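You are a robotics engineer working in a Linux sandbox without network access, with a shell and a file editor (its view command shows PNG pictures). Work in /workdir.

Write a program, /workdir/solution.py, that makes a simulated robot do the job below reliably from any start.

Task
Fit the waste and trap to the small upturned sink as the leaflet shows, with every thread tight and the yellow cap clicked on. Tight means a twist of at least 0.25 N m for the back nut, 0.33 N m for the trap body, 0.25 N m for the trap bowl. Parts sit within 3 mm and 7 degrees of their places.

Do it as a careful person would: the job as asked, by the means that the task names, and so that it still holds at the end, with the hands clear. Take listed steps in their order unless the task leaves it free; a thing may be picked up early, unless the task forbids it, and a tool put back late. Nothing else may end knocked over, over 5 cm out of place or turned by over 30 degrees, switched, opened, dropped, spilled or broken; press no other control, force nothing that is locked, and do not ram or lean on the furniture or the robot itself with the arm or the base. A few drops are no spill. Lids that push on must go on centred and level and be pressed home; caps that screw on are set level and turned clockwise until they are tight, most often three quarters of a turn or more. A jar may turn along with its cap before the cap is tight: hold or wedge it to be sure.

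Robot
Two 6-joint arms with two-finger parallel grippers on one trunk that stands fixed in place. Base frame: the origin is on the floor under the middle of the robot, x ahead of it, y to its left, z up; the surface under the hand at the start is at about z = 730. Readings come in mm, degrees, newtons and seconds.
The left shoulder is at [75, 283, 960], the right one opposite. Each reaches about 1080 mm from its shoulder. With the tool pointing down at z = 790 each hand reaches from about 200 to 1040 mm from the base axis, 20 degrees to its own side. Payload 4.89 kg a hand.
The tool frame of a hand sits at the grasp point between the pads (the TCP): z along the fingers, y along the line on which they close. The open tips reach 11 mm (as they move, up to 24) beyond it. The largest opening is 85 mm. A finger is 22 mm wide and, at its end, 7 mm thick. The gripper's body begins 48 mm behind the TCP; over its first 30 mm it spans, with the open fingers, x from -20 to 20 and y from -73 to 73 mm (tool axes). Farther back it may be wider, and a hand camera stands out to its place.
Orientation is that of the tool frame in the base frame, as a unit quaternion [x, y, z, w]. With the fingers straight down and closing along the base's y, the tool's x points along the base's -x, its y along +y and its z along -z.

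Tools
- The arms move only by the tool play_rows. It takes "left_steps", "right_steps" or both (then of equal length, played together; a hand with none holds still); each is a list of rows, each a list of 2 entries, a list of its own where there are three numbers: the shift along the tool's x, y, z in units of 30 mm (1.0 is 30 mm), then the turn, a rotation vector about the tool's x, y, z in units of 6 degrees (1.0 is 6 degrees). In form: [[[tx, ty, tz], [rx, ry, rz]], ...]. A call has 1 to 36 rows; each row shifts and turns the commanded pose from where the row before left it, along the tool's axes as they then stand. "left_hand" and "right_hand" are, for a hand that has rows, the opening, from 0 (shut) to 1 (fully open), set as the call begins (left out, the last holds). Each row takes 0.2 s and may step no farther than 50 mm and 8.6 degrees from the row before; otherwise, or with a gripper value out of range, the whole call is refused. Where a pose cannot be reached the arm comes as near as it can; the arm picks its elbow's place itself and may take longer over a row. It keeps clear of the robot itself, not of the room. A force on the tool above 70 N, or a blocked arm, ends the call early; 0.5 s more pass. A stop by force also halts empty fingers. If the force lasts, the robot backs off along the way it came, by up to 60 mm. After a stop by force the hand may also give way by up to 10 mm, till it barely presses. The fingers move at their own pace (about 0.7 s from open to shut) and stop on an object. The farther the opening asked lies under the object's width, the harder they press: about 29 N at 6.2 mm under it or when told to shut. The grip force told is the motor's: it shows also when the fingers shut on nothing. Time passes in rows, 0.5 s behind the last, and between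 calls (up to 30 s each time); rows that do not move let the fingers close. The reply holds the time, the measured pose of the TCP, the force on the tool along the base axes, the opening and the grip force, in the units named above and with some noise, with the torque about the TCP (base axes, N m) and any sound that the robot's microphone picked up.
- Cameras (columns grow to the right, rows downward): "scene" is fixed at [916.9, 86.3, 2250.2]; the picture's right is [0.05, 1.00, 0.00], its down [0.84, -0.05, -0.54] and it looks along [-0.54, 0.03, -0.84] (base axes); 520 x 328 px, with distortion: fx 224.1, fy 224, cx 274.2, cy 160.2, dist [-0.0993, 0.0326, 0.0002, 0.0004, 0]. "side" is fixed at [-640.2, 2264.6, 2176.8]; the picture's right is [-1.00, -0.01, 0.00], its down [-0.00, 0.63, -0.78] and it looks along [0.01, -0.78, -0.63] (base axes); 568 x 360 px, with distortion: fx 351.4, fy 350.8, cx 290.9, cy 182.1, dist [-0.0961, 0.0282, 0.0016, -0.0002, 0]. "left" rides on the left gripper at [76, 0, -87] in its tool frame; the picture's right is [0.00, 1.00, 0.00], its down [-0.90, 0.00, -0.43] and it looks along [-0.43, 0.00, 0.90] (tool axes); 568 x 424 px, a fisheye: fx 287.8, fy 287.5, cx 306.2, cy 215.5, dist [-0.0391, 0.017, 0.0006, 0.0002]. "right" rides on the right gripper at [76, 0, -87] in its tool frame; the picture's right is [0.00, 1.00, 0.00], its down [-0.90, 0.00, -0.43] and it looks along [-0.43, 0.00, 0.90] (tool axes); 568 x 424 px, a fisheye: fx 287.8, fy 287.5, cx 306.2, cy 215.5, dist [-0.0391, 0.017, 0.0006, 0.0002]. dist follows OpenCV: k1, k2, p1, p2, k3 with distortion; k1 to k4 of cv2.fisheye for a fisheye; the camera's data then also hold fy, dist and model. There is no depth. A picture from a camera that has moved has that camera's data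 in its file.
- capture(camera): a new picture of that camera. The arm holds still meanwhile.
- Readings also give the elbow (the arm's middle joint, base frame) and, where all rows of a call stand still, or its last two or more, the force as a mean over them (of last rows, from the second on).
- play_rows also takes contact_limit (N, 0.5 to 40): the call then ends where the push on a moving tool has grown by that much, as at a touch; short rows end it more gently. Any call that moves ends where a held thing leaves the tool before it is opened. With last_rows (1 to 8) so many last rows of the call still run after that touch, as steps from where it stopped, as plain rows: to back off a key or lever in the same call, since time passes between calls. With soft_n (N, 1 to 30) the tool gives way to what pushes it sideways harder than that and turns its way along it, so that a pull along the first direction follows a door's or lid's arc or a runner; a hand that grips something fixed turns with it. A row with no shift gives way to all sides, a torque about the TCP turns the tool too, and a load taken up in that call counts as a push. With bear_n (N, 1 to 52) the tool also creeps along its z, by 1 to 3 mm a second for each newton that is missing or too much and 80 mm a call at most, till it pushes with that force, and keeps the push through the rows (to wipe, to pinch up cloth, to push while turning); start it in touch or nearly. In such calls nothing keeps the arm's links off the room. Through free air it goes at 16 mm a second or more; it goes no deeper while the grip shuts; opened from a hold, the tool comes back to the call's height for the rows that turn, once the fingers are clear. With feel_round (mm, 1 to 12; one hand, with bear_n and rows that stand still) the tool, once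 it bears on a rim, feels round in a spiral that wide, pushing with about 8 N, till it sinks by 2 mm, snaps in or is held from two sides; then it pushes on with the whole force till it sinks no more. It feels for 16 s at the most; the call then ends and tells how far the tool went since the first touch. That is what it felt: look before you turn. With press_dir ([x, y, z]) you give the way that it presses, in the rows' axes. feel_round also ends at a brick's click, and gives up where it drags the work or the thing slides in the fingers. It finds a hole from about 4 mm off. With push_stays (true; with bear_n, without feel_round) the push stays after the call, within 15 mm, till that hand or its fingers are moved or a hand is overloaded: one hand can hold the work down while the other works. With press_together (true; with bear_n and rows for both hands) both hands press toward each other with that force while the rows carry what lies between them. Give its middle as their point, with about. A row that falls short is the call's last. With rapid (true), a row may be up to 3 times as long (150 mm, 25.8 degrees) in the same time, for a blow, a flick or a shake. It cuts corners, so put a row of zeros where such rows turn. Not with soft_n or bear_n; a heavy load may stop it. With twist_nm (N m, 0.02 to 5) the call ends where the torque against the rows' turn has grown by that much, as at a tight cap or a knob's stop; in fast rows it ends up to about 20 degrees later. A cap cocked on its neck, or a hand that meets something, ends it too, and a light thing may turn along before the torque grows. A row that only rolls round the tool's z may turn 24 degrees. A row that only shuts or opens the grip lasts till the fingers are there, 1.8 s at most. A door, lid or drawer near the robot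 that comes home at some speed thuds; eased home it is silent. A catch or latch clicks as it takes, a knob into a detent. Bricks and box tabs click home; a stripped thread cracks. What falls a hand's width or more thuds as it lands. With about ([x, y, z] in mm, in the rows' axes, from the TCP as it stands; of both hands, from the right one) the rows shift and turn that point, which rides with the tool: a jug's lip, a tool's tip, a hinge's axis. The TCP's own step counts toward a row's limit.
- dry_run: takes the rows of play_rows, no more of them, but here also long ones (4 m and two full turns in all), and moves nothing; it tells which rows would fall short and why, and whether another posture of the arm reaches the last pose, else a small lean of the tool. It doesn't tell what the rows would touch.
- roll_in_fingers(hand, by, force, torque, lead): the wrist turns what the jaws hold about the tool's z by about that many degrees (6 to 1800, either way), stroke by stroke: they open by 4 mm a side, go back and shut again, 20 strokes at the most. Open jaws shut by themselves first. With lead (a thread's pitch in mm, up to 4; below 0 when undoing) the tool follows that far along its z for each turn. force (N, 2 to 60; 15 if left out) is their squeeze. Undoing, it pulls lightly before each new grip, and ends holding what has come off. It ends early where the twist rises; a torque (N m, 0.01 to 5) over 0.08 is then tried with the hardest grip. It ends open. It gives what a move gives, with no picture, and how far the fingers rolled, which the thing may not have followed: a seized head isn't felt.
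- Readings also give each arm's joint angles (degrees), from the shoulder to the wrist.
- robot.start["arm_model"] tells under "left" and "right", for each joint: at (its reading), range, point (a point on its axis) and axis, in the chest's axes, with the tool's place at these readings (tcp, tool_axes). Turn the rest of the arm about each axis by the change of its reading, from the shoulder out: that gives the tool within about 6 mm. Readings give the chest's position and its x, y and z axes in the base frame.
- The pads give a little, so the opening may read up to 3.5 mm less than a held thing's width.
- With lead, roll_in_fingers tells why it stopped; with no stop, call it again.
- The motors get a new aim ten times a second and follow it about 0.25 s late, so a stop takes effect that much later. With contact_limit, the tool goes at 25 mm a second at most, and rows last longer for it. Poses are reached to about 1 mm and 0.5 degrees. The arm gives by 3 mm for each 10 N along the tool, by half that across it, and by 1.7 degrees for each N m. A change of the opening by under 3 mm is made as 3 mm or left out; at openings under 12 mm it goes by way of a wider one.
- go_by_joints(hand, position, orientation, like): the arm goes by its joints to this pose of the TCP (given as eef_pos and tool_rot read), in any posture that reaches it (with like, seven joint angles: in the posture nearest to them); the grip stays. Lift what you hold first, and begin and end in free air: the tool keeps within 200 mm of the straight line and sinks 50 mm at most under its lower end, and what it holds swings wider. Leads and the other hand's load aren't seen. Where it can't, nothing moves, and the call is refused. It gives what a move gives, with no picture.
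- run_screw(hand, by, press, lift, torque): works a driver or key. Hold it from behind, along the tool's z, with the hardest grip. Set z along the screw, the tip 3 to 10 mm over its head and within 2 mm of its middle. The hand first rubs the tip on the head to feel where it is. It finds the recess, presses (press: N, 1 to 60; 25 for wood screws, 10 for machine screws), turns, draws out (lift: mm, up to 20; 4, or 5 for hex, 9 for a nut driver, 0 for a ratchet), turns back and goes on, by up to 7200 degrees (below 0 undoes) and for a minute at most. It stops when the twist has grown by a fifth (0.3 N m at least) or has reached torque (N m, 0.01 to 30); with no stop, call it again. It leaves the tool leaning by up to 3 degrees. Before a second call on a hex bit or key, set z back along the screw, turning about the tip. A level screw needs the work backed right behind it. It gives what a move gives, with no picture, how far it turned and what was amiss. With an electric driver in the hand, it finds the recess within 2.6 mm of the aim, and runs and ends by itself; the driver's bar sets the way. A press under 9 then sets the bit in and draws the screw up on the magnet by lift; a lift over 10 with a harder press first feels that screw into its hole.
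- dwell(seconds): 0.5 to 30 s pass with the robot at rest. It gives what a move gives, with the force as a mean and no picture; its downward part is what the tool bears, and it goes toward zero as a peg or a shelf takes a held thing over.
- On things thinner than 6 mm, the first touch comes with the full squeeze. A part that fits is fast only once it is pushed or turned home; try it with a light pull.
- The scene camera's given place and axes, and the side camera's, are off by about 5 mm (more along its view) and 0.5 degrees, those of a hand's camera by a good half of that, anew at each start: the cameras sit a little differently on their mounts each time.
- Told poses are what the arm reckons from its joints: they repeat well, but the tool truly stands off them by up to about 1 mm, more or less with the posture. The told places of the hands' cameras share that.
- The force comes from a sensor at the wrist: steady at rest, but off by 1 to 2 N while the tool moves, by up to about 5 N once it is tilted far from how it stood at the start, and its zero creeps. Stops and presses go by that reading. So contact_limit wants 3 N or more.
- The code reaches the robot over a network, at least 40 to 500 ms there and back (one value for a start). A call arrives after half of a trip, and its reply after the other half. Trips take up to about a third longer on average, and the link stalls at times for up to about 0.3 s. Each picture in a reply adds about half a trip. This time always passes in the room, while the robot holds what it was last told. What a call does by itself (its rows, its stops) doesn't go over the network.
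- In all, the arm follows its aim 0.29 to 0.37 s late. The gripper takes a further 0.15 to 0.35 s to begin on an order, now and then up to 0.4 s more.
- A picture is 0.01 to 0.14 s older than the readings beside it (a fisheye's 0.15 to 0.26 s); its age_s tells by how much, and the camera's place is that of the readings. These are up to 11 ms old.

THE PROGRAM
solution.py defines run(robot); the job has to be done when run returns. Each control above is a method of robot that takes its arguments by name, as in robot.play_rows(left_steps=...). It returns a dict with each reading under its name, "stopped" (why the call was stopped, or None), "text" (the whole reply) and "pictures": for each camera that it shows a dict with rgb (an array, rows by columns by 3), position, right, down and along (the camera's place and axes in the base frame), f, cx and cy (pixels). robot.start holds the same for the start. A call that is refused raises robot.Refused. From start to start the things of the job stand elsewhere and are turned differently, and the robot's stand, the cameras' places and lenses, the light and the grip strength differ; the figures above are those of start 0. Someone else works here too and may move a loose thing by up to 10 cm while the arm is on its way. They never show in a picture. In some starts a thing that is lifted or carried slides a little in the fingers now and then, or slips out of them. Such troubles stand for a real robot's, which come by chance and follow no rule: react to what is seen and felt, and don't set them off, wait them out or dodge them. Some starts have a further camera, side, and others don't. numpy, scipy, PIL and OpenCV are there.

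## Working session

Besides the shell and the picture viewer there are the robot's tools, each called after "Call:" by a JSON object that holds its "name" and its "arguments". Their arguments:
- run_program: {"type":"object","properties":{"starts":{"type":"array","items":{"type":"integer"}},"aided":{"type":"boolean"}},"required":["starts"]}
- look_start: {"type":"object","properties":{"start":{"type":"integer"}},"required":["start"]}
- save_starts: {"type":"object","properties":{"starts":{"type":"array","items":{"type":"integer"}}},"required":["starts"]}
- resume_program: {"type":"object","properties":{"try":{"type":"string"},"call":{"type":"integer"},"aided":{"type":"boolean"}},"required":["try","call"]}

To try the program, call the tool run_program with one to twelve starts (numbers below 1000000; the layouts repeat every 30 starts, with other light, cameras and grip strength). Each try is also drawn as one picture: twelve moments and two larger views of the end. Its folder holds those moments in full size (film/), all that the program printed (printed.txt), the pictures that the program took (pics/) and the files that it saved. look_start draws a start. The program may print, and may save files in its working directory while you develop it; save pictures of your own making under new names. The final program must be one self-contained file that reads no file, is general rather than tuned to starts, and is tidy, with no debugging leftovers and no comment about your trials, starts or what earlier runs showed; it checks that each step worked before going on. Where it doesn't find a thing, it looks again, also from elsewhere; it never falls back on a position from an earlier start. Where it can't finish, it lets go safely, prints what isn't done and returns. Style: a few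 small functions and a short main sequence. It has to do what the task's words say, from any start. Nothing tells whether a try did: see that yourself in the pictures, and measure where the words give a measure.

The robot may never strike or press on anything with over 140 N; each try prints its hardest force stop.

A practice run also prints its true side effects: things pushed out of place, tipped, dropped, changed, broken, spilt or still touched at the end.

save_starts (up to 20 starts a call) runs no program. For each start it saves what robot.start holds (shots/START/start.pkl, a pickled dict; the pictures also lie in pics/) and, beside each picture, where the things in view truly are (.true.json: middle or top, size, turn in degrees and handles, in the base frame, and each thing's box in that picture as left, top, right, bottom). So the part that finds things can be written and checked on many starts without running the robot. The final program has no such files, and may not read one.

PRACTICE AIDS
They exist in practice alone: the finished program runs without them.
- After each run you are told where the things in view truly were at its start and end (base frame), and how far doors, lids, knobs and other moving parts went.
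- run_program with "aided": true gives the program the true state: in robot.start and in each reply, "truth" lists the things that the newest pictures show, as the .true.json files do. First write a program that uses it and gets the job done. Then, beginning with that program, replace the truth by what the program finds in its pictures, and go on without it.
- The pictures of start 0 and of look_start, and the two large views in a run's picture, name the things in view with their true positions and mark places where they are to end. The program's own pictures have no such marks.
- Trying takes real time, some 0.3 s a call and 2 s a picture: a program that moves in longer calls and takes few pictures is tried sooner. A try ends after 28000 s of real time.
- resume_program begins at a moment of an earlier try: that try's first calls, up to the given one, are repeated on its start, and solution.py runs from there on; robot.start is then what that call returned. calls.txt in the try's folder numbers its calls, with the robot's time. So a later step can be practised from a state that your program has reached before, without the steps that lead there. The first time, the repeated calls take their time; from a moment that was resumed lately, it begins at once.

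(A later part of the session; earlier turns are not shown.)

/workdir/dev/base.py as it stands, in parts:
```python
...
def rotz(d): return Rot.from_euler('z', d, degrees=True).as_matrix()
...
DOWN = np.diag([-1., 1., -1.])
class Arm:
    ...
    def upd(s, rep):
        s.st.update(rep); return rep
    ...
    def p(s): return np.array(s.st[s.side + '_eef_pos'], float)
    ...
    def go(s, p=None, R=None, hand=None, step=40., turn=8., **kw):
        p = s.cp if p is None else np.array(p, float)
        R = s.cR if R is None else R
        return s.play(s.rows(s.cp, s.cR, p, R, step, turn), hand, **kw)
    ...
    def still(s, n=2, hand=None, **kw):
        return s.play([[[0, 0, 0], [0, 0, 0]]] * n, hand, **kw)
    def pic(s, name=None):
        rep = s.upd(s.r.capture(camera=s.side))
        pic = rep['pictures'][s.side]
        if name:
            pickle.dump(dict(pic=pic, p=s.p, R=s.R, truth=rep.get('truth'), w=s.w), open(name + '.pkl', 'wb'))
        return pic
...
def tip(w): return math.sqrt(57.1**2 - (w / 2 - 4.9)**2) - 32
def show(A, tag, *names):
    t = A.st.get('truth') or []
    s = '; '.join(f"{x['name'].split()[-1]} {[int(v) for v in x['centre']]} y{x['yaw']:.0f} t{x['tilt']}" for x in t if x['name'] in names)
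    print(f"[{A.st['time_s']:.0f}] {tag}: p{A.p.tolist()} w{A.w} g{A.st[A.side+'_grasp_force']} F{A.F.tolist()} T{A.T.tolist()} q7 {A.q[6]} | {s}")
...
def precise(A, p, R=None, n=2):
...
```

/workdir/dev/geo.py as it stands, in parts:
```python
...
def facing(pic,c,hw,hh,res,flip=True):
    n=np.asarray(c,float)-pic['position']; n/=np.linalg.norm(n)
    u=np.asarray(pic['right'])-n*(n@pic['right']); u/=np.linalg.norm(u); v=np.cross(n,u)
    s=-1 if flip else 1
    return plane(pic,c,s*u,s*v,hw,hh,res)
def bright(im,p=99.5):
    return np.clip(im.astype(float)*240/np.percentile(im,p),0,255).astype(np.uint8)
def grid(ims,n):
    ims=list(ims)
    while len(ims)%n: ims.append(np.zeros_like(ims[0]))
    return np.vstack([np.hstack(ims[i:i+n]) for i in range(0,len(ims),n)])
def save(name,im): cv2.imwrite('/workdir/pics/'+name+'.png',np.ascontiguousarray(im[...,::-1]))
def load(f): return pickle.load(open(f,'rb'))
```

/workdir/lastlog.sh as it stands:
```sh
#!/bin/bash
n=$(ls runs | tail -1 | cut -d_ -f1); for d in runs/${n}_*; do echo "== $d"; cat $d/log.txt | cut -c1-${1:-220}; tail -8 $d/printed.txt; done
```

Call:
{"name": "resume_program", "arguments": {"try": "016_start11", "call": 242, "aided": true}}

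```text
start 11: the program ran to its end; ended at 365 s after 39 calls; force stops 0; side effects: none; picture: runs/019_start11/film.png
truly, at the start (base frame, mm): rubber washer middle [320.0, 70.0, 751.0], turned -90.0 degrees; overflow collar middle [431.0, 70.0, 751.0], turned 0.0 degrees; rubber washer middle [320.0, 155.0, 751.0], turned -90.0 degrees; tail seal middle [567.0, 50.0, 745.0], turned 115.0 degrees; dip tube middle [552.0, -394.0, 775.0], turned 59.0 degrees; trap seal middle [520.0, -300.0, 751.0], turned -90.0 degrees; back nut middle [447.0, 163.0, 747.0], turned 38.0 degrees; trap body middle [320.0, -340.0, 773.0], turned -90.0 degrees; trap bowl middle [428.0, -466.0, 754.0], turned 8.0 degrees; blanking cap middle [393.0, -368.0, 749.0], turned -65.0 degrees; small upturned sink middle [420.0, -115.0, 811.0], turned -90.0 degrees; wooden parts board middle [420.0, -115.0, 742.0], turned -90.0 degrees; waste leaflet middle [714.0, -139.0, 863.0], turned -87.0 degrees
truly, at the end (base frame, mm): rubber washer middle [421.0, -116.0, 820.0], turned -99.0 degrees; overflow collar middle [419.0, -131.0, 834.0], turned -99.0 degrees; rubber washer middle [420.0, -116.0, 847.0], turned -99.0 degrees; dip tube middle [420.0, -115.0, 925.0], turned 60.0 degrees; trap seal middle [521.0, -299.0, 752.0], turned -84.0 degrees; back nut middle [421.0, -116.0, 857.0], turned 126.0 degrees; trap body middle [422.0, -112.0, 903.0], turned -104.0 degrees; trap bowl middle [428.0, -466.0, 754.0], turned 8.0 degrees; blanking cap middle [393.0, -369.0, 749.0], turned -65.0 degrees; small upturned sink middle [421.0, -116.0, 811.0], turned -99.0 degrees; wooden parts board middle [420.0, -116.0, 742.0], turned -90.0 degrees; waste leaflet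 middle [714.0, -139.0, 863.0], turned -87.0 degrees
```

```bash
cd /workdir; ./lastlog.sh 250; cat > /tmp/v.py <<'E'
import sys,glob; sys.path.insert(0,'dev')
from geo import *
ims=[]
for n in ['a0','a1','a2','a3','a4','a5','a6','a7','ts_over','ts_over2','ts_down','ts_open']:
    d=load(f'runs/019_start11/{n}.pkl')
    P=d['p']+d['R']@[0,0,15]
    ims.append(bright(facing(d['pic'],P,45,45,45/150)))
save('a',grid([i[:300,:300] for i in ims],6))
E
python3 /tmp/v.py
```

```text
== runs/019_start11
[342] --- 743.5 40: p[520.1, -300.2, 763.8] w68.9 g0.1 F[-0.5, 0.0, 0.8] T[0.01, -0.08, 0.02] q7 -78.2 | seal [520, -300, 751] y-90 t0
[344] seal: p[520.1, -300.3, 763.4] w58.0 g35.0 F[-1.0, -0.2, -0.1] T[0.02, -0.15, 0.01] q7 -78.2 | seal [521, -300, 752] y-90 t1
[345] lift: p[520.0, -300.3, 765.5] w56.4 g34.6 F[-0.6, -0.3, -0.1] T[0.04, -0.1, -0.02] q7 -78.2 | seal [521, -300, 754] y-90 t1
[346] lift: p[519.0, -300.3, 766.3] w52.0 g35.2 F[-3.6, -0.4, -2.9] T[-0.11, -0.24, -0.06] q7 -78.2 | seal [520, -299, 755] y-87 t4
[347] lift: p[519.5, -300.1, 768.7] w51.5 g34.0 F[-3.3, 0.2, -1.5] T[0.02, -0.07, 0.0] q7 -78.3 | seal [521, -298, 755] y-84 t7
[349] lift: p[520.3, -300.1, 770.6] w45.2 g21.0 F[2.3, 1.9, -3.1] T[-0.07, -0.33, 0.31] q7 -78.3 | seal [521, -298, 756] y-84 t0
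[350] lift: p[519.6, -300.5, 770.9] w45.2 g20.9 F[0.2, -0.4, -14.1] T[0.01, -0.06, 0.18] q7 -78.2 | seal [521, -299, 756] y-84 t0
  stopped: stopped in row 1 (right hand): the held thing left the tool; the commanded pose is now the
[351] lift: p[519.7, -300.3, 785.6] w39.3 g0.1 F[-0.4, 0.3, 0.1] T[-0.04, -0.06, -0.01] q7 -77.9 | seal [521, -298, 754] y-84 t6
[352] lift: p[520.0, -300.4, 846.1] w39.3 g0.1 F[0.0, 0.2, -0.1] T[-0.01, -0.01, -0.02] q7 -77.9 | seal [521, -299, 752] y-84 t6
[358] over: p[421.6, -114.8, 989.5] w39.3 g0.0 F[-0.1, -0.8, 0.5] T[0.11, -0.05, -0.02] q7 -52.4 | seal [521, -299, 752] y-84 t6; body [422, -112, 903] y-104 t0
[360] over2: p[421.6, -114.8, 965.2] w39.3 g0.0 F[-0.6, -0.4, 0.4] T[0.08, -0.11, -0.02] q7 -52.4 | seal [521, -299, 752] y-84 t6; body [422, -112, 903] y-104 t0
  stopped: stopped in row 4 (right hand): the force on the tool changed by as much as was asked; the 
[361] down: p[422.1, -114.6, 957.5] w39.3 g0.2 F[0.0, 0.1, 0.8] T[0.05, -0.03, -0.01] q7 -52.4 | seal [521, -299, 752] y-84 t6; body [422, -112, 903] y-104 t0
[364] up: p[420.7, -114.2, 1017.5] w68.4 g0.1 F[-0.2, -0.1, -0.2] T[0.03, -0.05, -0.01] q7 -52.3 | seal [521, -299, 752] y-84 t6; body [422, -112, 903] y-104 t0
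```

View /workdir/pics/a.png

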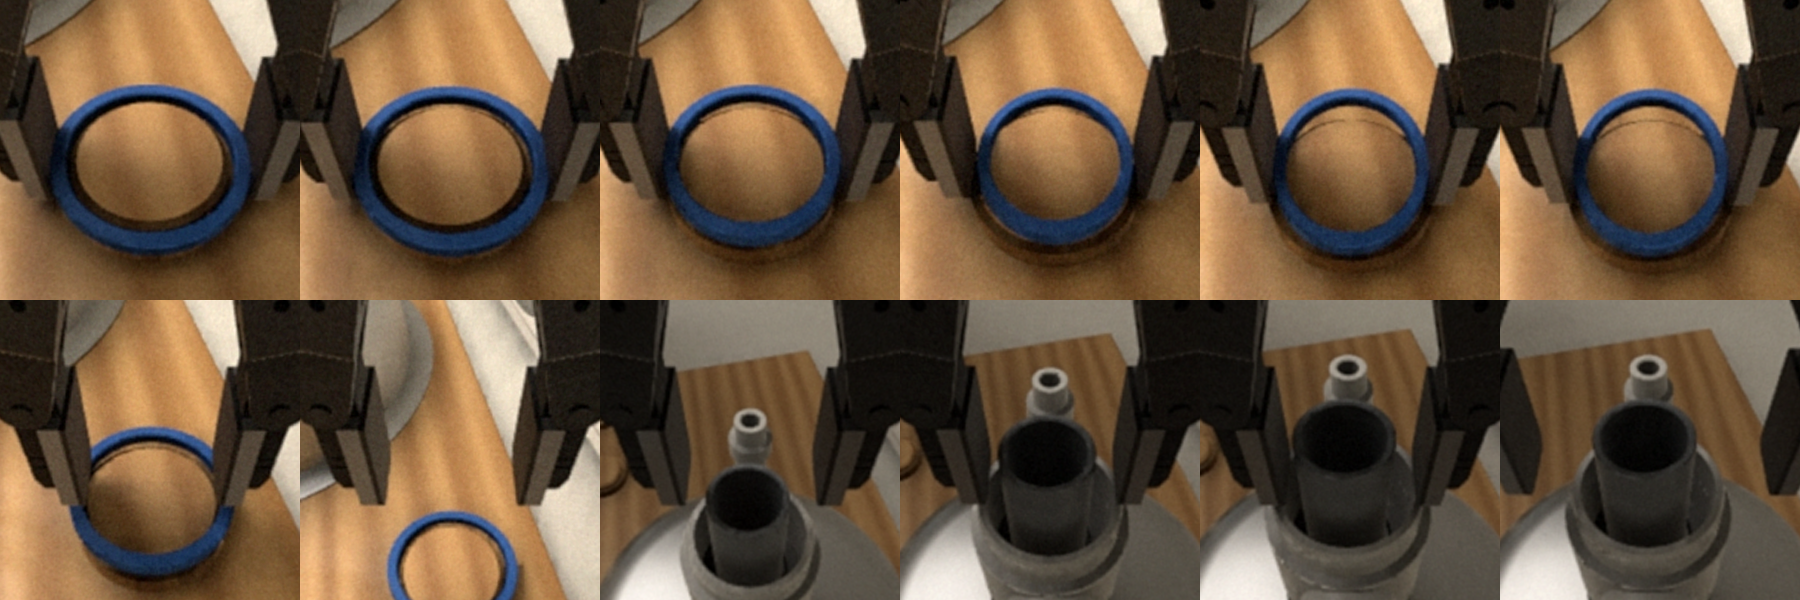

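```bash
cd /workdir; cat > dev/e13.py <<'E'
def run(robot):
    st = dict(robot.start)
    L, R = Arm(robot, 'left', st), Arm(robot, 'right', st)
    S = np.array([421.3, -115, 0.])
    N = ('trap seal',)
    Rt = rotz(90-14) @ DOWN
    c = np.array([520, -300, 0.])
    R.go(c + [0, 0, 1000], Rt); precise(R, c + [0, 0, 830], Rt); R.still(1, hand=68); R.pic('ts0')
    z, w = 746, 53
    R.go(c + [0, 0, z + tip(56)], step=20); show(R, f'--- {z} {w}', *N)
    R.still(1, hand=w); show(R, 'seal', *N); R.pic(f'a0')
    for i, dz in enumerate((2, 2, 2, 1.5)):
        R.go(R.cp + [0, 0, dz]); show(R, 'lift', *N); R.pic(f'a{i+1}')
    R.still(1, hand=47); show(R, 'sq', *N)
    R.go(R.cp + [0, 0, 2]); show(R, 'lift', *N)
    R.still(1, hand=40); show(R, 'sq', *N); R.pic(f'a5')
    for i, dz in enumerate((2, 4, 10, 60)):
        R.go(R.cp + [0, 0, dz], step=10); show(R, 'lift', *N); R.pic(f'a{i+6}')
    N = ('trap seal', 'trap body')
    R.go(c + [0, 0, 1000], step=20); precise(R, S + [0, 0, 990], Rt); R.pic('ts_over'); L.pic('obs1'); show(R, 'over', *N)
    R.go(S + [0, 0, 965], step=8); R.pic('ts_over2'); show(R, 'over2', *N)
    R.go(S + [0, 0, 935], step=4, contact_limit=3); show(R, 'down', *N); L.pic('obs2'); R.pic('ts_down')
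    R.still(1, hand=68); R.pic('ts_open'); R.go(R.cp + [0, 0, 60]); show(R, 'up', *N); L.pic('obs3'); R.pic('top3')
E
cat dev/base.py dev/e13.py > solution.py
```

```text
(no output)
```

Call:
{"name": "resume_program", "arguments": {"try": "016_start11", "call": 242, "aided": true}}

```text
start 11: the program ran to its end; ended at 372 s after 45 calls; force stops 0; side effects: none; picture: runs/020_start11/film.png
truly, at the start (base frame, mm): rubber washer middle [320.0, 70.0, 751.0], turned -90.0 degrees; overflow collar middle [431.0, 70.0, 751.0], turned 0.0 degrees; rubber washer middle [320.0, 155.0, 751.0], turned -90.0 degrees; tail seal middle [567.0, 50.0, 745.0], turned 115.0 degrees; dip tube middle [552.0, -394.0, 775.0], turned 59.0 degrees; trap seal middle [520.0, -300.0, 751.0], turned -90.0 degrees; back nut middle [447.0, 163.0, 747.0], turned 38.0 degrees; trap body middle [320.0, -340.0, 773.0], turned -90.0 degrees; trap bowl middle [428.0, -466.0, 754.0], turned 8.0 degrees; blanking cap middle [393.0, -368.0, 749.0], turned -65.0 degrees; small upturned sink middle [420.0, -115.0, 811.0], turned -90.0 degrees; wooden parts board middle [420.0, -115.0, 742.0], turned -90.0 degrees; waste leaflet middle [714.0, -139.0, 863.0], turned -87.0 degrees
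truly, at the end (base frame, mm): rubber washer middle [421.0, -115.0, 820.0], turned -99.0 degrees; overflow collar middle [419.0, -130.0, 834.0], turned -99.0 degrees; rubber washer middle [421.0, -115.0, 847.0], turned -99.0 degrees; dip tube middle [421.0, -114.0, 925.0], turned 60.0 degrees; trap seal middle [520.0, -300.0, 751.0], turned -88.0 degrees; back nut middle [421.0, -115.0, 857.0], turned 126.0 degrees; trap body middle [422.0, -111.0, 903.0], turned -104.0 degrees; trap bowl middle [428.0, -466.0, 754.0], turned 8.0 degrees; blanking cap middle [393.0, -368.0, 749.0], turned -65.0 degrees; small upturned sink middle [421.0, -115.0, 811.0], turned -99.0 degrees; wooden parts board middle [420.0, -115.0, 742.0], turned -90.0 degrees; waste leaflet middle [714.0, -139.0, 863.0], turned -87.0 degrees
```

```bash
cd /workdir; ./lastlog.sh 250; cat > /tmp/v.py <<'E'
import sys,glob; sys.path.insert(0,'dev')
from geo import *
ims=[]
for n in ['a1','a2','a3','a4','a5','a6','a7','a9','ts_over','ts_over2','ts_down','ts_open']:
    d=load(f'runs/020_start11/{n}.pkl')
    P=d['p']+d['R']@[0,0,15]
    ims.append(bright(facing(d['pic'],P,45,45,45/150)))
save('a',grid([i[:300,:300] for i in ims],6))
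E
python3 /tmp/v.py
```

```text
== runs/020_start11
[342] --- 746 53: p[519.5, -299.9, 765.7] w68.9 g0.1 F[-0.3, 0.2, 0.4] T[-0.02, -0.04, 0.02] q7 -78.1 | seal [520, -300, 751] y-90 t0
[344] seal: p[519.5, -299.9, 765.8] w58.0 g17.3 F[0.0, -0.1, 0.4] T[0.02, -0.01, 0.03] q7 -78.1 | seal [520, -300, 753] y-90 t2
[346] lift: p[520.4, -300.2, 768.1] w57.2 g13.9 F[-0.6, -0.4, -0.1] T[0.06, -0.1, 0.01] q7 -78.2 | seal [521, -300, 755] y-90 t2
[347] lift: p[520.3, -300.1, 770.0] w55.6 g7.7 F[-0.7, -0.2, 0.3] T[0.05, -0.1, -0.01] q7 -78.1 | seal [521, -300, 755] y-90 t3
  stopped: stopped in row 1 (right hand): the held thing left the tool; the commanded pose is now the
[348] lift: p[519.8, -300.1, 772.1] w53.3 g0.4 F[0.0, 0.1, -0.6] T[-0.01, 0.0, -0.01] q7 -78.1 | seal [520, -300, 755] y-90 t0
[349] lift: p[519.8, -299.9, 774.0] w53.3 g0.7 F[-0.5, -0.2, -0.2] T[0.03, -0.06, -0.02] q7 -78.1 | seal [520, -300, 755] y-90 t0
[350] sq: p[519.8, -299.9, 774.2] w46.8 g1.0 F[-0.6, -0.5, -0.1] T[0.06, -0.04, -0.01] q7 -78.1 | seal [520, -300, 756] y-89 t0
[351] lift: p[519.7, -299.9, 775.2] w46.3 g0.5 F[-1.3, -0.2, 1.3] T[0.01, -0.04, -0.01] q7 -78.1 | seal [520, -300, 756] y-89 t0
[353] sq: p[519.6, -300.0, 775.8] w38.7 g2.2 F[-0.8, -0.1, 2.1] T[0.02, -0.04, -0.02] q7 -78.1 | seal [520, -300, 756] y-89 t0
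[354] lift: p[519.7, -299.7, 777.9] w38.7 g1.7 F[-0.2, -0.2, 0.4] T[0.04, -0.03, -0.01] q7 -78.1 | seal [520, -300, 757] y-89 t0
[356] lift: p[519.8, -299.7, 781.2] w41.1 g0.0 F[-0.7, -0.3, -0.3] T[0.04, -0.08, 0.0] q7 -78.1 | seal [520, -300, 751] y-88 t0
[357] lift: p[519.8, -299.7, 791.4] w41.1 g0.0 F[-0.7, -0.2, 0.0] T[0.01, -0.11, -0.01] q7 -78.1 | seal [520, -300, 751] y-88 t0
[359] lift: p[519.5, -299.7, 852.0] w41.1 g0.1 F[-0.4, -0.1, 0.0] T[0.03, -0.05, -0.01] q7 -78.1 | seal [520, -300, 751] y-88 t0
[365] over: p[420.9, -114.9, 989.3] w41.1 g0.0 F[-0.5, 0.2, 0.3] T[-0.02, -0.08, -0.01] q7 -52.2 | seal [520, -300, 751] y-88 t0; body [422, -111, 903] y-104 t0
[367] over2: p[421.0, -115.0, 964.5] w41.1 g0.0 F[-0.6, -0.6, 0.6] T[0.11, -0.11, -0.02] q7 -52.0 | seal [520, -300, 751] y-88 t0; body [422, -111, 903] y-104 t0
  stopped: stopped in row 4 (right hand): the force on the tool changed by as much as was asked; the 
[369] down: p[421.1, -114.6, 957.6] w39.3 g0.1 F[-0.6, -0.1, 0.6] T[0.01, -0.08, 0.0] q7 -52.1 | seal [520, -300, 751] y-88 t0; body [422, -111, 903] y-104 t0
[372] up: p[420.6, -115.2, 1017.0] w68.1 g0.1 F[-0.8, -0.4, -0.5] T[0.07, -0.12, -0.02] q7 -52.1 | seal [520, -300, 751] y-88 t0; body [422, -111, 903] y-104 t0
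```

View /workdir/pics/a.png

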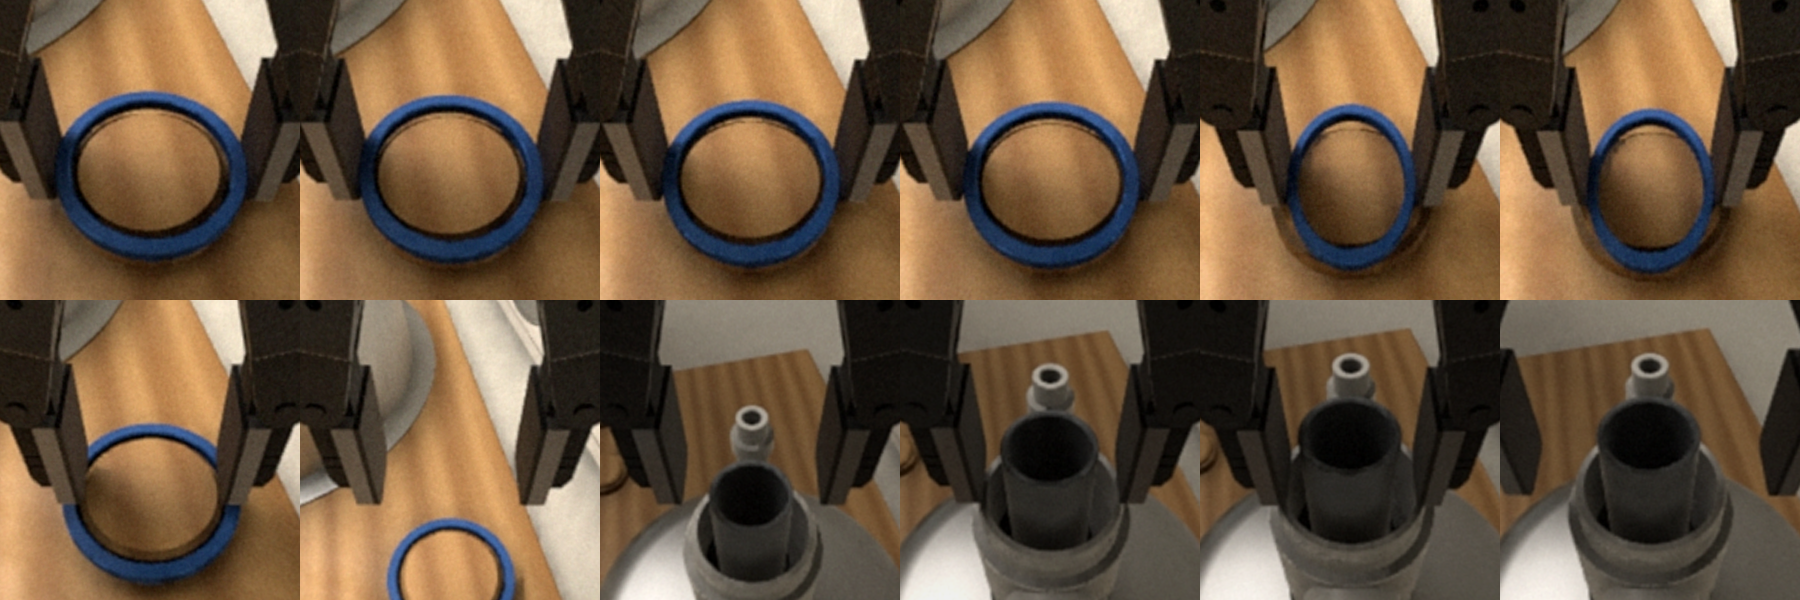

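```bash
cd /workdir; sed -n 250,266p runs/020_start11/calls.txt | tr '\n' ';'; cat > dev/e13.py <<'E'
def run(robot):
    st = dict(robot.start)
    L, R = Arm(robot, 'left', st), Arm(robot, 'right', st)
    S = np.array([421.3, -115, 0.])
    N = ('trap seal',)
    Rt = rotz(90-14) @ DOWN
    c = np.array([520, -300, 0.])
    R.go(c + [0, 0, 1000], Rt); precise(R, c + [0, 0, 830], Rt); R.still(1, hand=68); R.pic('ts0')
    z, w = 746, 53
    R.go(c + [0, 0, z + tip(56)], step=20); show(R, f'--- {z} {w}', *N)
    R.still(1, hand=w); show(R, 'seal', *N); R.pic(f'a0')
    R.go(c + [0, 0, 753.5 + tip(47)], step=3); R.go(c + [0, 0, 753.5 + tip(47)]); show(R, 'lift', *N)
    for w in (47, 40, 32, 24):
        R.go(c + [0, 0, 753.5 + tip(w)], hand=w); R.still(1); show(R, 'sq', *N); R.pic(f'b{w}')
    for i, dz in enumerate((2, 4, 10, 20)):
        R.go(R.cp + [0, 0, dz], step=10); show(R, 'lift', *N); R.pic(f'a{i+6}')
    for i in range(3):
        R.upd(robot.dwell(seconds=3)); show(R, 'dwell', *N)
    c = np.array([480, -330, 0.])
    R.go(c + [0, 0, 790]); R.go(c + [0, 0, 760], step=4, contact_limit=3); show(R, 'down', *N)
    R.still(1, hand=68); show(R, 'open', *N); R.go(c + [0, 0, 800]); R.pic('free')
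E
cat dev/base.py dev/e13.py > solution.py
```

```text
250 344.4 s play_rows;251 344.5 s capture;252 345.5 s play_rows;253 345.6 s capture;254 346.6 s play_rows;255 346.7 s capture;256 347.9 s play_rows;257 348.0 s capture;258 349.0 s play_rows;259 349.1 s capture;260 350.5 s play_rows;261 351.4 s play_rows;262 352.7 s play_rows;263 352.9 s capture;264 353.9 s play_rows;265 354.0 s capture;266 355.6 s play_rows;
```

Call:
{"name": "resume_program", "arguments": {"try": "016_start11", "call": 242, "aided": true}}

```text
start 11: the program ran to its end; ended at 379 s after 39 calls; force stops 0; side effects: none; picture: runs/021_start11/film.png
truly, at the start (base frame, mm): rubber washer middle [320.0, 70.0, 751.0], turned -90.0 degrees; overflow collar middle [431.0, 70.0, 751.0], turned 0.0 degrees; rubber washer middle [320.0, 155.0, 751.0], turned -90.0 degrees; tail seal middle [567.0, 50.0, 745.0], turned 115.0 degrees; dip tube middle [552.0, -394.0, 775.0], turned 59.0 degrees; trap seal middle [520.0, -300.0, 751.0], turned -90.0 degrees; back nut middle [447.0, 163.0, 747.0], turned 38.0 degrees; trap body middle [320.0, -340.0, 773.0], turned -90.0 degrees; trap bowl middle [428.0, -466.0, 754.0], turned 8.0 degrees; blanking cap middle [393.0, -368.0, 749.0], turned -65.0 degrees; small upturned sink middle [420.0, -115.0, 811.0], turned -90.0 degrees; wooden parts board middle [420.0, -115.0, 742.0], turned -90.0 degrees; waste leaflet middle [714.0, -139.0, 863.0], turned -87.0 degrees
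truly, at the end (base frame, mm): rubber washer middle [421.0, -115.0, 820.0], turned -99.0 degrees; overflow collar middle [419.0, -130.0, 834.0], turned -99.0 degrees; rubber washer middle [421.0, -115.0, 847.0], turned -99.0 degrees; dip tube middle [421.0, -114.0, 925.0], turned 60.0 degrees; trap seal middle [521.0, -299.0, 751.0], turned -83.0 degrees; back nut middle [421.0, -115.0, 857.0], turned 126.0 degrees; trap body middle [422.0, -111.0, 903.0], turned -104.0 degrees; trap bowl middle [428.0, -466.0, 754.0], turned 8.0 degrees; blanking cap middle [393.0, -368.0, 749.0], turned -65.0 degrees; small upturned sink middle [421.0, -115.0, 811.0], turned -99.0 degrees; wooden parts board middle [420.0, -115.0, 742.0], turned -90.0 degrees; waste leaflet middle [714.0, -139.0, 863.0], turned -87.0 degrees
```

```bash
cd /workdir; ./lastlog.sh 250; cat > /tmp/v.py <<'E'
import sys,glob; sys.path.insert(0,'dev')
from geo import *
ims=[]
for n in ['b47','b40','b32','b24','a7','a9']:
    d=load(f'runs/021_start11/{n}.pkl')
    P=d['p']+d['R']@[0,0,15]
    ims.append(bright(facing(d['pic'],P,45,45,45/150)))
save('a',grid([i[:300,:300] for i in ims],6))
E
python3 /tmp/v.py
```

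```text
== runs/021_start11
[342] --- 746 53: p[520.1, -300.1, 766.0] w68.9 g0.1 F[-0.2, -0.2, 0.7] T[0.05, -0.05, 0.01] q7 -78.1 | seal [520, -300, 751] y-90 t0
[344] seal: p[520.1, -300.2, 766.0] w58.0 g17.2 F[-0.7, -0.1, 0.4] T[0.03, -0.12, 0.01] q7 -78.1 | seal [521, -300, 753] y-90 t3
  stopped: stopped in row 4 (right hand): the held thing left the tool; the commanded pose is now the
[346] lift: p[519.8, -299.7, 774.9] w52.0 g0.0 F[-0.9, 0.3, 0.3] T[-0.04, -0.11, -0.01] q7 -78.1 | seal [521, -300, 753] y-88 t3
[349] sq: p[519.7, -299.7, 775.1] w47.3 g0.1 F[-0.8, -0.3, 0.5] T[0.04, -0.12, -0.02] q7 -78.1 | seal [521, -300, 751] y-89 t0
[351] sq: p[519.8, -299.9, 776.3] w40.0 g0.2 F[-0.9, 0.2, 0.0] T[-0.03, -0.15, -0.01] q7 -78.1 | seal [521, -300, 751] y-89 t0
[354] sq: p[519.7, -299.9, 777.4] w32.0 g0.0 F[-0.5, -0.4, 0.0] T[0.04, -0.09, -0.02] q7 -78.1 | seal [521, -300, 751] y-89 t0
[356] sq: p[519.8, -299.6, 778.3] w23.9 g0.1 F[-0.8, -0.2, -0.1] T[0.03, -0.13, -0.02] q7 -78.1 | seal [521, -300, 751] y-89 t0
[357] lift: p[519.8, -299.7, 780.3] w23.9 g0.1 F[-0.2, -0.2, 0.0] T[0.02, -0.05, -0.03] q7 -78.1 | seal [521, -300, 751] y-89 t0
[358] lift: p[519.7, -299.8, 784.4] w23.9 g0.1 F[-0.4, -0.2, -0.1] T[0.02, -0.05, -0.01] q7 -78.1 | seal [521, -300, 751] y-89 t0
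[359] lift: p[519.5, -299.8, 794.4] w23.9 g0.1 F[0.1, 0.1, -0.5] T[0.0, 0.01, -0.02] q7 -78.1 | seal [521, -300, 751] y-89 t0
[361] lift: p[520.1, -299.9, 814.2] w23.9 g0.1 F[-0.1, -0.2, -0.4] T[0.03, -0.03, -0.03] q7 -78.1 | seal [521, -300, 751] y-89 t0
[364] dwell: p[519.9, -299.8, 814.2] w23.9 g0.0 F[0.0, -0.2, -0.8] T[0.04, -0.03, -0.02] q7 -78.1 | seal [521, -300, 751] y-89 t0
[368] dwell: p[519.9, -299.8, 814.2] w23.9 g0.0 F[0.1, -0.1, -0.3] T[0.02, -0.01, -0.02] q7 -78.1 | seal [521, -300, 751] y-89 t0
[372] dwell: p[519.9, -299.8, 814.2] w23.9 g0.0 F[-0.1, -0.2, -0.2] T[0.03, -0.03, -0.03] q7 -78.1 | seal [521, -300, 751] y-89 t0
  stopped: stopped in row 8 (right hand): the force on the tool changed by as much as was asked; the 
[375] down: p[479.9, -329.9, 763.4] w23.9 g0.0 F[-0.2, 0.1, 0.8] T[0.02, -0.05, 0.01] q7 -82.5 | seal [521, -300, 751] y-89 t0
[377] open: p[479.9, -329.9, 763.5] w68.1 g0.2 F[-0.2, -0.1, 0.7] T[0.04, -0.06, 0.01] q7 -82.5 | seal [521, -299, 751] y-83 t0
```

View /workdir/pics/a.png

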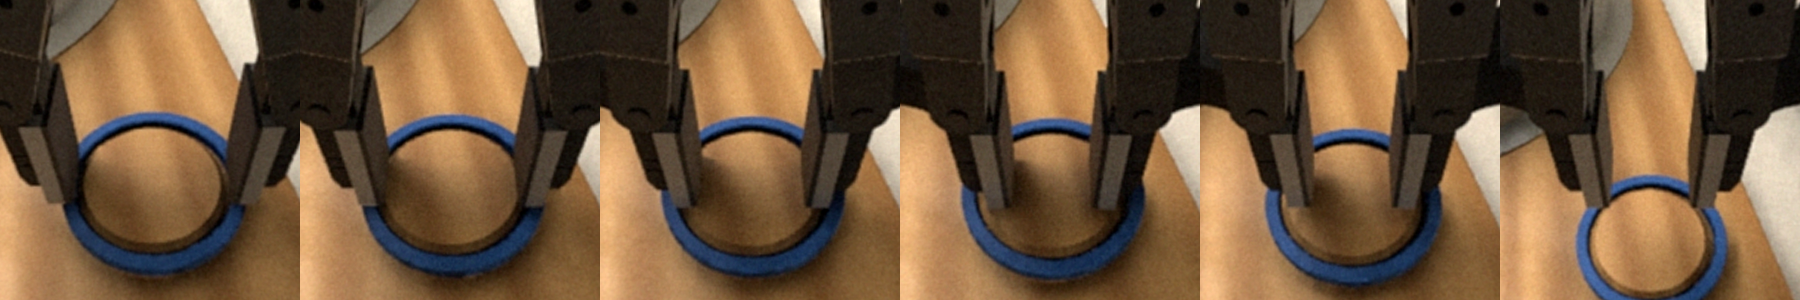

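```bash
cd /workdir; cat > dev/e13.py <<'E'
def run(robot):
    st = dict(robot.start)
    L, R = Arm(robot, 'left', st), Arm(robot, 'right', st)
    S = np.array([421.3, -115, 0.])
    N = ('trap seal',)
    Rt = rotz(90-14) @ DOWN
    c = np.array([520, -300, 0.])
    show(R, 'start', *N)
    for w in (32, 24):
        R.go(R.cp + [0, 0, 0.5], hand=w); R.still(1); show(R, 'sq', *N); R.pic(f'b{w}')
    for i, dz in enumerate((2, 4, 10, 20)):
        R.go(R.cp + [0, 0, dz], step=10); show(R, 'lift', *N); R.pic(f'a{i+6}')
    for i in range(3):
        R.upd(robot.dwell(seconds=3)); show(R, 'dwell', *N)
    c = np.array([470, -310, 0.])
    R.go(c + [0, 0, 790]); R.go(c + [0, 0, 760], step=4, contact_limit=3); show(R, 'down', *N)
    R.still(1, hand=62); show(R, 'open', *N); R.go(c + [0, 0, 800]); R.pic('free')
E
cat dev/base.py dev/e13.py > solution.py
```

```text
(no output)
```

Call:
{"name": "resume_program", "arguments": {"try": "020_start11", "call": 263, "aided": true}}

```text
start 11: the program ran to its end; ended at 381 s after 22 calls; force stops 0; side effects: none; picture: runs/022_start11/film.png
truly, at the start (base frame, mm): rubber washer middle [320.0, 70.0, 751.0], turned -90.0 degrees; overflow collar middle [431.0, 70.0, 751.0], turned 0.0 degrees; rubber washer middle [320.0, 155.0, 751.0], turned -90.0 degrees; tail seal middle [567.0, 50.0, 745.0], turned 115.0 degrees; dip tube middle [552.0, -394.0, 775.0], turned 59.0 degrees; trap seal middle [520.0, -300.0, 751.0], turned -90.0 degrees; back nut middle [447.0, 163.0, 747.0], turned 38.0 degrees; trap body middle [320.0, -340.0, 773.0], turned -90.0 degrees; trap bowl middle [428.0, -466.0, 754.0], turned 8.0 degrees; blanking cap middle [393.0, -368.0, 749.0], turned -65.0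 degrees; small upturned sink middle [420.0, -115.0, 811.0], turned -90.0 degrees; wooden parts board middle [420.0, -115.0, 742.0], turned -90.0 degrees; waste leaflet middle [714.0, -139.0, 863.0], turned -87.0 degrees
truly, at the end (base frame, mm): rubber washer middle [425.0, -115.0, 820.0], turned -99.0 degrees; overflow collar middle [423.0, -130.0, 834.0], turned -98.0 degrees; rubber washer middle [424.0, -115.0, 847.0], turned -98.0 degrees; dip tube middle [424.0, -115.0, 925.0], turned 60.0 degrees; trap seal middle [472.0, -311.0, 742.0], turned -85.0 degrees; back nut middle [425.0, -115.0, 857.0], turned 126.0 degrees; trap body middle [426.0, -112.0, 903.0], turned -103.0 degrees; trap bowl middle [428.0, -466.0, 754.0], turned 8.0 degrees; blanking cap middle [399.0, -369.0, 749.0], turned -65.0 degrees; small upturned sink middle [425.0, -115.0, 811.0], turned -99.0 degrees; wooden parts board middle [424.0, -115.0, 742.0], turned -89.0 degrees; waste leaflet middle [714.0, -139.0, 863.0], turned -87.0 degrees
```

```bash
cd /workdir; ./lastlog.sh 250; cat > /tmp/v.py <<'E'
import sys,glob; sys.path.insert(0,'dev')
from geo import *
ims=[]
for n in ['b32','b24','a6','a7','a9','free']:
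    d=load(f'runs/022_start11/{n}.pkl')
    P=d['p']+d['R']@[0,0,15]
    ims.append(bright(facing(d['pic'],P,45,45,45/150)))
save('a',grid([i[:300,:300] for i in ims],6))
E
python3 /tmp/v.py
```

```text
== runs/022_start11
[353] start: p[519.6, -299.9, 775.8] w38.7 g2.5 F[-0.6, 0.1, 2.5] T[-0.01, 0.0, 0.0] q7 -78.1 | seal [520, -300, 756] y-89 t0
[356] sq: p[519.3, -299.9, 776.7] w32.5 g2.5 F[-0.8, 0.2, 1.8] T[0.0, -0.04, -0.02] q7 -78.1 | seal [520, -300, 756] y-88 t0
[359] sq: p[519.8, -300.0, 777.2] w27.6 g11.8 F[-2.3, 0.2, 3.0] T[0.06, -0.09, -0.03] q7 -78.2 | seal [520, -300, 756] y-87 t0
[360] lift: p[519.9, -299.9, 778.2] w27.6 g10.8 F[-0.3, 0.2, -0.3] T[-0.02, -0.06, -0.03] q7 -78.1 | seal [520, -300, 757] y-87 t0
[361] lift: p[520.0, -299.9, 782.6] w27.6 g11.3 F[-0.5, -0.5, -0.6] T[0.06, -0.06, -0.02] q7 -78.1 | seal [520, -300, 762] y-87 t0
[362] lift: p[519.6, -299.9, 793.1] w27.6 g11.3 F[-0.2, -0.3, -0.2] T[0.07, -0.05, 0.0] q7 -78.1 | seal [520, -300, 772] y-87 t0
[363] lift: p[519.5, -299.8, 812.4] w27.6 g12.1 F[-0.3, -0.4, -0.2] T[0.07, -0.03, 0.0] q7 -78.1 | seal [520, -300, 792] y-87 t0
[367] dwell: p[519.5, -299.7, 812.6] w27.6 g11.6 F[-0.4, -0.4, -0.2] T[0.08, -0.05, 0.0] q7 -78.1 | seal [520, -300, 792] y-87 t0
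[371] dwell: p[519.5, -299.7, 812.6] w27.6 g11.5 F[-0.4, -0.5, -0.3] T[0.1, -0.06, -0.01] q7 -78.1 | seal [520, -300, 792] y-87 t0
[374] dwell: p[519.5, -299.7, 812.6] w27.6 g11.3 F[-0.6, -0.6, -0.1] T[0.1, -0.08, 0.0] q7 -78.1 | seal [520, -300, 792] y-87 t0
  stopped: stopped in row 8 (right hand): the force on the tool changed by as much as was asked; the 
[378] down: p[469.6, -310.2, 766.0] w27.6 g11.7 F[-1.3, 0.1, 0.6] T[-0.07, -0.14, -0.01] q7 -79.8 | seal [470, -310, 745] y-87 t0
[380] open: p[469.1, -310.2, 766.0] w62.4 g0.1 F[-2.6, -0.3, -0.2] T[-0.06, 0.01, -0.02] q7 -79.8 | seal [473, -311, 742] y-85 t0
```

View /workdir/pics/a.png

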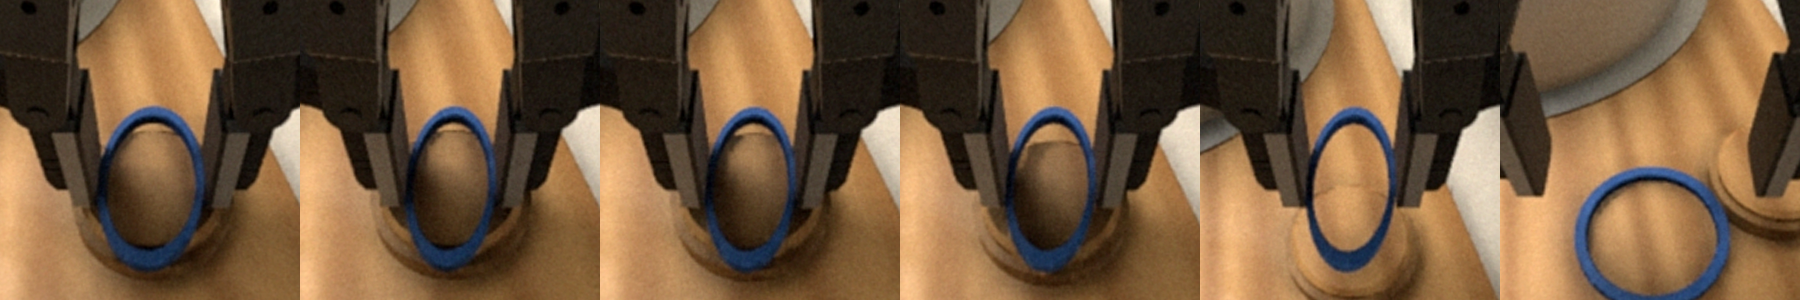

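```bash
cd /workdir; tail -1 runs/022_start11/calls.txt; cat > dev/e13.py <<'E'
def run(robot):
    st = dict(robot.start)
    L, R = Arm(robot, 'left', st), Arm(robot, 'right', st)
    N = ('trap seal',)
    Rt = rotz(12) @ DOWN
    def where(): return np.array([x for x in st['truth'] if x['name'] == 'trap seal'][0]['centre']) * [1, 1, 0]
    for w in (50, 42, 35):
        c = where()
        precise(R, c + [0, 0, 790], Rt); R.still(1, hand=66)
        R.go(c + [0, 0, 739.8 + tip(w)]); R.still(1, hand=w); show(R, f'-- sq {w}', *N)
        for dz in (2, 3, 3):
            R.go(R.cp + [0, 0, dz], step=10); show(R, 'lift', *N)
        R.upd(robot.dwell(seconds=3)); show(R, 'dwell', *N); R.pic(f'w{w}')
        R.still(1, hand=66); show(R, 'open', *N)
E
cat dev/base.py dev/e13.py > solution.py
```

```text
285 380.5 s capture
```

Call:
{"name": "resume_program", "arguments": {"try": "022_start11", "call": 285, "aided": true}}

```text
start 11: the program ran to its end; ended at 422 s after 34 calls; force stops 0; side effects: none; picture: runs/023_start11/film.png
truly, at the start (base frame, mm): rubber washer middle [320.0, 70.0, 751.0], turned -90.0 degrees; overflow collar middle [431.0, 70.0, 751.0], turned 0.0 degrees; rubber washer middle [320.0, 155.0, 751.0], turned -90.0 degrees; tail seal middle [567.0, 50.0, 745.0], turned 115.0 degrees; dip tube middle [552.0, -394.0, 775.0], turned 59.0 degrees; trap seal middle [520.0, -300.0, 751.0], turned -90.0 degrees; back nut middle [447.0, 163.0, 747.0], turned 38.0 degrees; trap body middle [320.0, -340.0, 773.0], turned -90.0 degrees; trap bowl middle [428.0, -466.0, 754.0], turned 8.0 degrees; blanking cap middle [393.0, -368.0, 749.0], turned -65.0 degrees; small upturned sink middle [420.0, -115.0, 811.0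], turned -90.0 degrees; wooden parts board middle [420.0, -115.0, 742.0], turned -90.0 degrees; waste leaflet middle [714.0, -139.0, 863.0], turned -87.0 degrees
truly, at the end (base frame, mm): rubber washer middle [425.0, -115.0, 820.0], turned -99.0 degrees; overflow collar middle [423.0, -130.0, 834.0], turned -98.0 degrees; rubber washer middle [424.0, -115.0, 847.0], turned -98.0 degrees; dip tube middle [424.0, -115.0, 925.0], turned 60.0 degrees; trap seal middle [472.0, -310.0, 742.0], turned -85.0 degrees; back nut middle [425.0, -115.0, 857.0], turned 126.0 degrees; trap body middle [426.0, -112.0, 903.0], turned -103.0 degrees; trap bowl middle [428.0, -466.0, 754.0], turned 8.0 degrees; blanking cap middle [399.0, -369.0, 749.0], turned -65.0 degrees; small upturned sink middle [425.0, -115.0, 811.0], turned -99.0 degrees; wooden parts board middle [424.0, -115.0, 742.0], turned -89.0 degrees; waste leaflet middle [714.0, -139.0, 863.0], turned -87.0 degrees
```

```bash
cd /workdir; ./lastlog.sh 250
```

```text
== runs/023_start11
[386] -- sq 50: p[472.1, -310.8, 761.3] w50.4 g0.7 F[-0.4, -0.3, 0.0] T[0.05, -0.06, -0.01] q7 -15.5 | seal [472, -311, 742] y-85 t0
[387] lift: p[472.0, -310.5, 764.3] w49.9 g0.5 F[-0.8, -0.9, 3.9] T[0.17, 0.04, -0.01] q7 -15.5 | seal [472, -311, 742] y-85 t0
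[388] lift: p[472.3, -310.7, 766.1] w49.9 g0.1 F[-0.3, -0.2, -0.3] T[0.04, -0.06, -0.04] q7 -15.6 | seal [472, -311, 742] y-85 t0
[389] lift: p[472.1, -310.4, 769.3] w49.9 g0.0 F[-0.3, -0.1, 0.2] T[0.02, -0.03, -0.04] q7 -15.5 | seal [472, -311, 742] y-85 t0
[393] dwell: p[472.1, -310.4, 769.4] w49.9 g0.0 F[-0.3, 0.1, 0.1] T[0.0, -0.03, -0.03] q7 -15.5 | seal [472, -311, 742] y-85 t0
[394] open: p[472.1, -310.4, 769.4] w66.0 g0.1 F[-0.1, -0.1, 0.1] T[0.02, -0.01, -0.02] q7 -15.5 | seal [472, -311, 742] y-85 t0
[400] -- sq 42: p[472.3, -312.0, 766.5] w42.4 g1.3 F[-1.9, -2.3, 9.5] T[-0.16, -0.01, 0.01] q7 -15.8 | seal [472, -310, 742] y-84 t0
[401] lift: p[472.4, -312.0, 766.6] w42.4 g1.1 F[-2.7, -3.0, 5.5] T[-0.13, -0.04, 0.01] q7 -15.8 | seal [472, -310, 742] y-84 t0
[402] lift: p[472.7, -311.2, 767.9] w42.1 g0.0 F[-0.3, 0.2, -0.3] T[-0.01, -0.04, -0.02] q7 -15.8 | seal [472, -309, 742] y-84 t0
[403] lift: p[472.6, -311.1, 771.1] w42.1 g0.0 F[-0.7, -0.5, 0.4] T[0.08, -0.1, -0.02] q7 -15.8 | seal [472, -309, 742] y-84 t0
[406] dwell: p[472.6, -311.1, 771.1] w42.1 g0.1 F[-0.9, -0.5, 0.5] T[0.09, -0.13, -0.02] q7 -15.8 | seal [472, -309, 742] y-84 t0
[408] open: p[472.6, -311.1, 771.1] w66.0 g0.0 F[-0.6, -0.5, 0.3] T[0.07, -0.08, -0.02] q7 -15.8 | seal [472, -309, 742] y-84 t0
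[414] -- sq 35: p[471.5, -308.3, 766.7] w35.9 g3.5 F[-4.4, 2.6, 10.8] T[0.33, 0.0, 0.06] q7 -15.8 | seal [472, -310, 742] y-85 t0
[415] lift: p[471.7, -308.5, 766.9] w35.6 g2.0 F[-3.3, 2.4, 5.8] T[0.24, -0.04, 0.04] q7 -15.7 | seal [472, -310, 742] y-85 t0
[416] lift: p[471.3, -309.3, 767.8] w34.8 g0.1 F[-0.6, 0.0, -0.5] T[0.0, -0.1, 0.0] q7 -15.5 | seal [472, -310, 742] y-85 t0
[417] lift: p[471.4, -309.3, 771.3] w34.8 g0.1 F[0.1, -0.4, 0.0] T[0.05, 0.0, 0.0] q7 -15.5 | seal [472, -310, 742] y-85 t0
[420] dwell: p[471.4, -309.3, 771.3] w34.8 g0.1 F[0.2, -0.1, -0.1] T[0.01, 0.02, 0.01] q7 -15.5 | seal [472, -310, 742] y-85 t0
[422] open: p[471.4, -309.3, 771.3] w66.0 g0.1 F[0.0, -0.6, -0.2] T[0.07, -0.01, 0.0] q7 -15.5 | seal [472, -310, 742] y-85 t0
```

```bash
cd /workdir; sed -i 's/^def tip(w): .*/def tip(w): return math.sqrt(57.1**2 - (w \/ 2 - 4.9)**2) - 33.3/' dev/base.py; cat > dev/e13.py <<'E'
def run(robot):
    st = dict(robot.start)
    L, R = Arm(robot, 'left', st), Arm(robot, 'right', st)
    N = ('trap seal',)
    Rt = rotz(12) @ DOWN
    def where(): return np.array([x for x in st['truth'] if x['name'] == 'trap seal'][0]['centre']) * [1, 1, 0]
    for w in (52, 48, 42, 35):
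        c = where()
        precise(R, c + [0, 0, 790], Rt); R.still(1, hand=66)
        R.go(c + [0, 0, 740 + tip(54)]); R.still(1, hand=54)
        R.go(c + [0, 0, 739.5 + tip(w)], hand=w); R.still(1); show(R, f'-- sq {w}', *N)
        for dz in (2, 3, 3):
            R.go(R.cp + [0, 0, dz], step=10); show(R, 'lift', *N)
        R.upd(robot.dwell(seconds=3)); show(R, 'dwell', *N); R.pic(f'w{w}')
        R.still(1, hand=66); show(R, 'open', *N)
    for w in (85, 70, 55, 40, 25, 0):
        c = np.array([380, -310, 0.])
        R.go(c + [0, 0, 780], rotz(90) @ DOWN); R.still(1, hand=w); R.go(c + [0, 0, 745], step=3, contact_limit=3); R.still(3, bear_n=4); show(R, f'touch {w} {R.p[2]-740:.1f} {tip(R.w):.1f}')
E
cat dev/base.py dev/e13.py > solution.py
```

```text
(no output)
```

Call:
{"name": "resume_program", "arguments": {"try": "022_start11", "call": 285, "aided": true}}

```text
start 11: the program ran to its end; ended at 486 s after 80 calls; force stops 0; side effects: waste board is still touched; picture: runs/024_start11/film.png
truly, at the start (base frame, mm): rubber washer middle [320.0, 70.0, 751.0], turned -90.0 degrees; overflow collar middle [431.0, 70.0, 751.0], turned 0.0 degrees; rubber washer middle [320.0, 155.0, 751.0], turned -90.0 degrees; tail seal middle [567.0, 50.0, 745.0], turned 115.0 degrees; dip tube middle [552.0, -394.0, 775.0], turned 59.0 degrees; trap seal middle [520.0, -300.0, 751.0], turned -90.0 degrees; back nut middle [447.0, 163.0, 747.0], turned 38.0 degrees; trap body middle [320.0, -340.0, 773.0], turned -90.0 degrees; trap bowl middle [428.0, -466.0, 754.0], turned 8.0 degrees; blanking cap middle [393.0, -368.0, 749.0], turned -65.0 degrees; small upturned sink middle [420.0, -115.0, 811.0], turned -90.0 degrees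; wooden parts board middle [420.0, -115.0, 742.0], turned -90.0 degrees; waste leaflet middle [714.0, -139.0, 863.0], turned -87.0 degrees
truly, at the end (base frame, mm): rubber washer middle [425.0, -115.0, 820.0], turned -99.0 degrees; overflow collar middle [423.0, -130.0, 834.0], turned -98.0 degrees; rubber washer middle [424.0, -115.0, 847.0], turned -98.0 degrees; dip tube middle [424.0, -115.0, 925.0], turned 60.0 degrees; trap seal middle [471.0, -309.0, 742.0], turned -78.0 degrees; back nut middle [425.0, -115.0, 857.0], turned 126.0 degrees; trap body middle [426.0, -112.0, 903.0], turned -103.0 degrees; trap bowl middle [428.0, -466.0, 754.0], turned 8.0 degrees; blanking cap middle [399.0, -369.0, 749.0], turned -65.0 degrees; wooden parts board middle [424.0, -115.0, 742.0], turned -89.0 degrees; small upturned sink middle [425.0, -115.0, 811.0], turned -99.0 degrees; waste leaflet middle [714.0, -139.0, 863.0], turned -87.0 degrees
```

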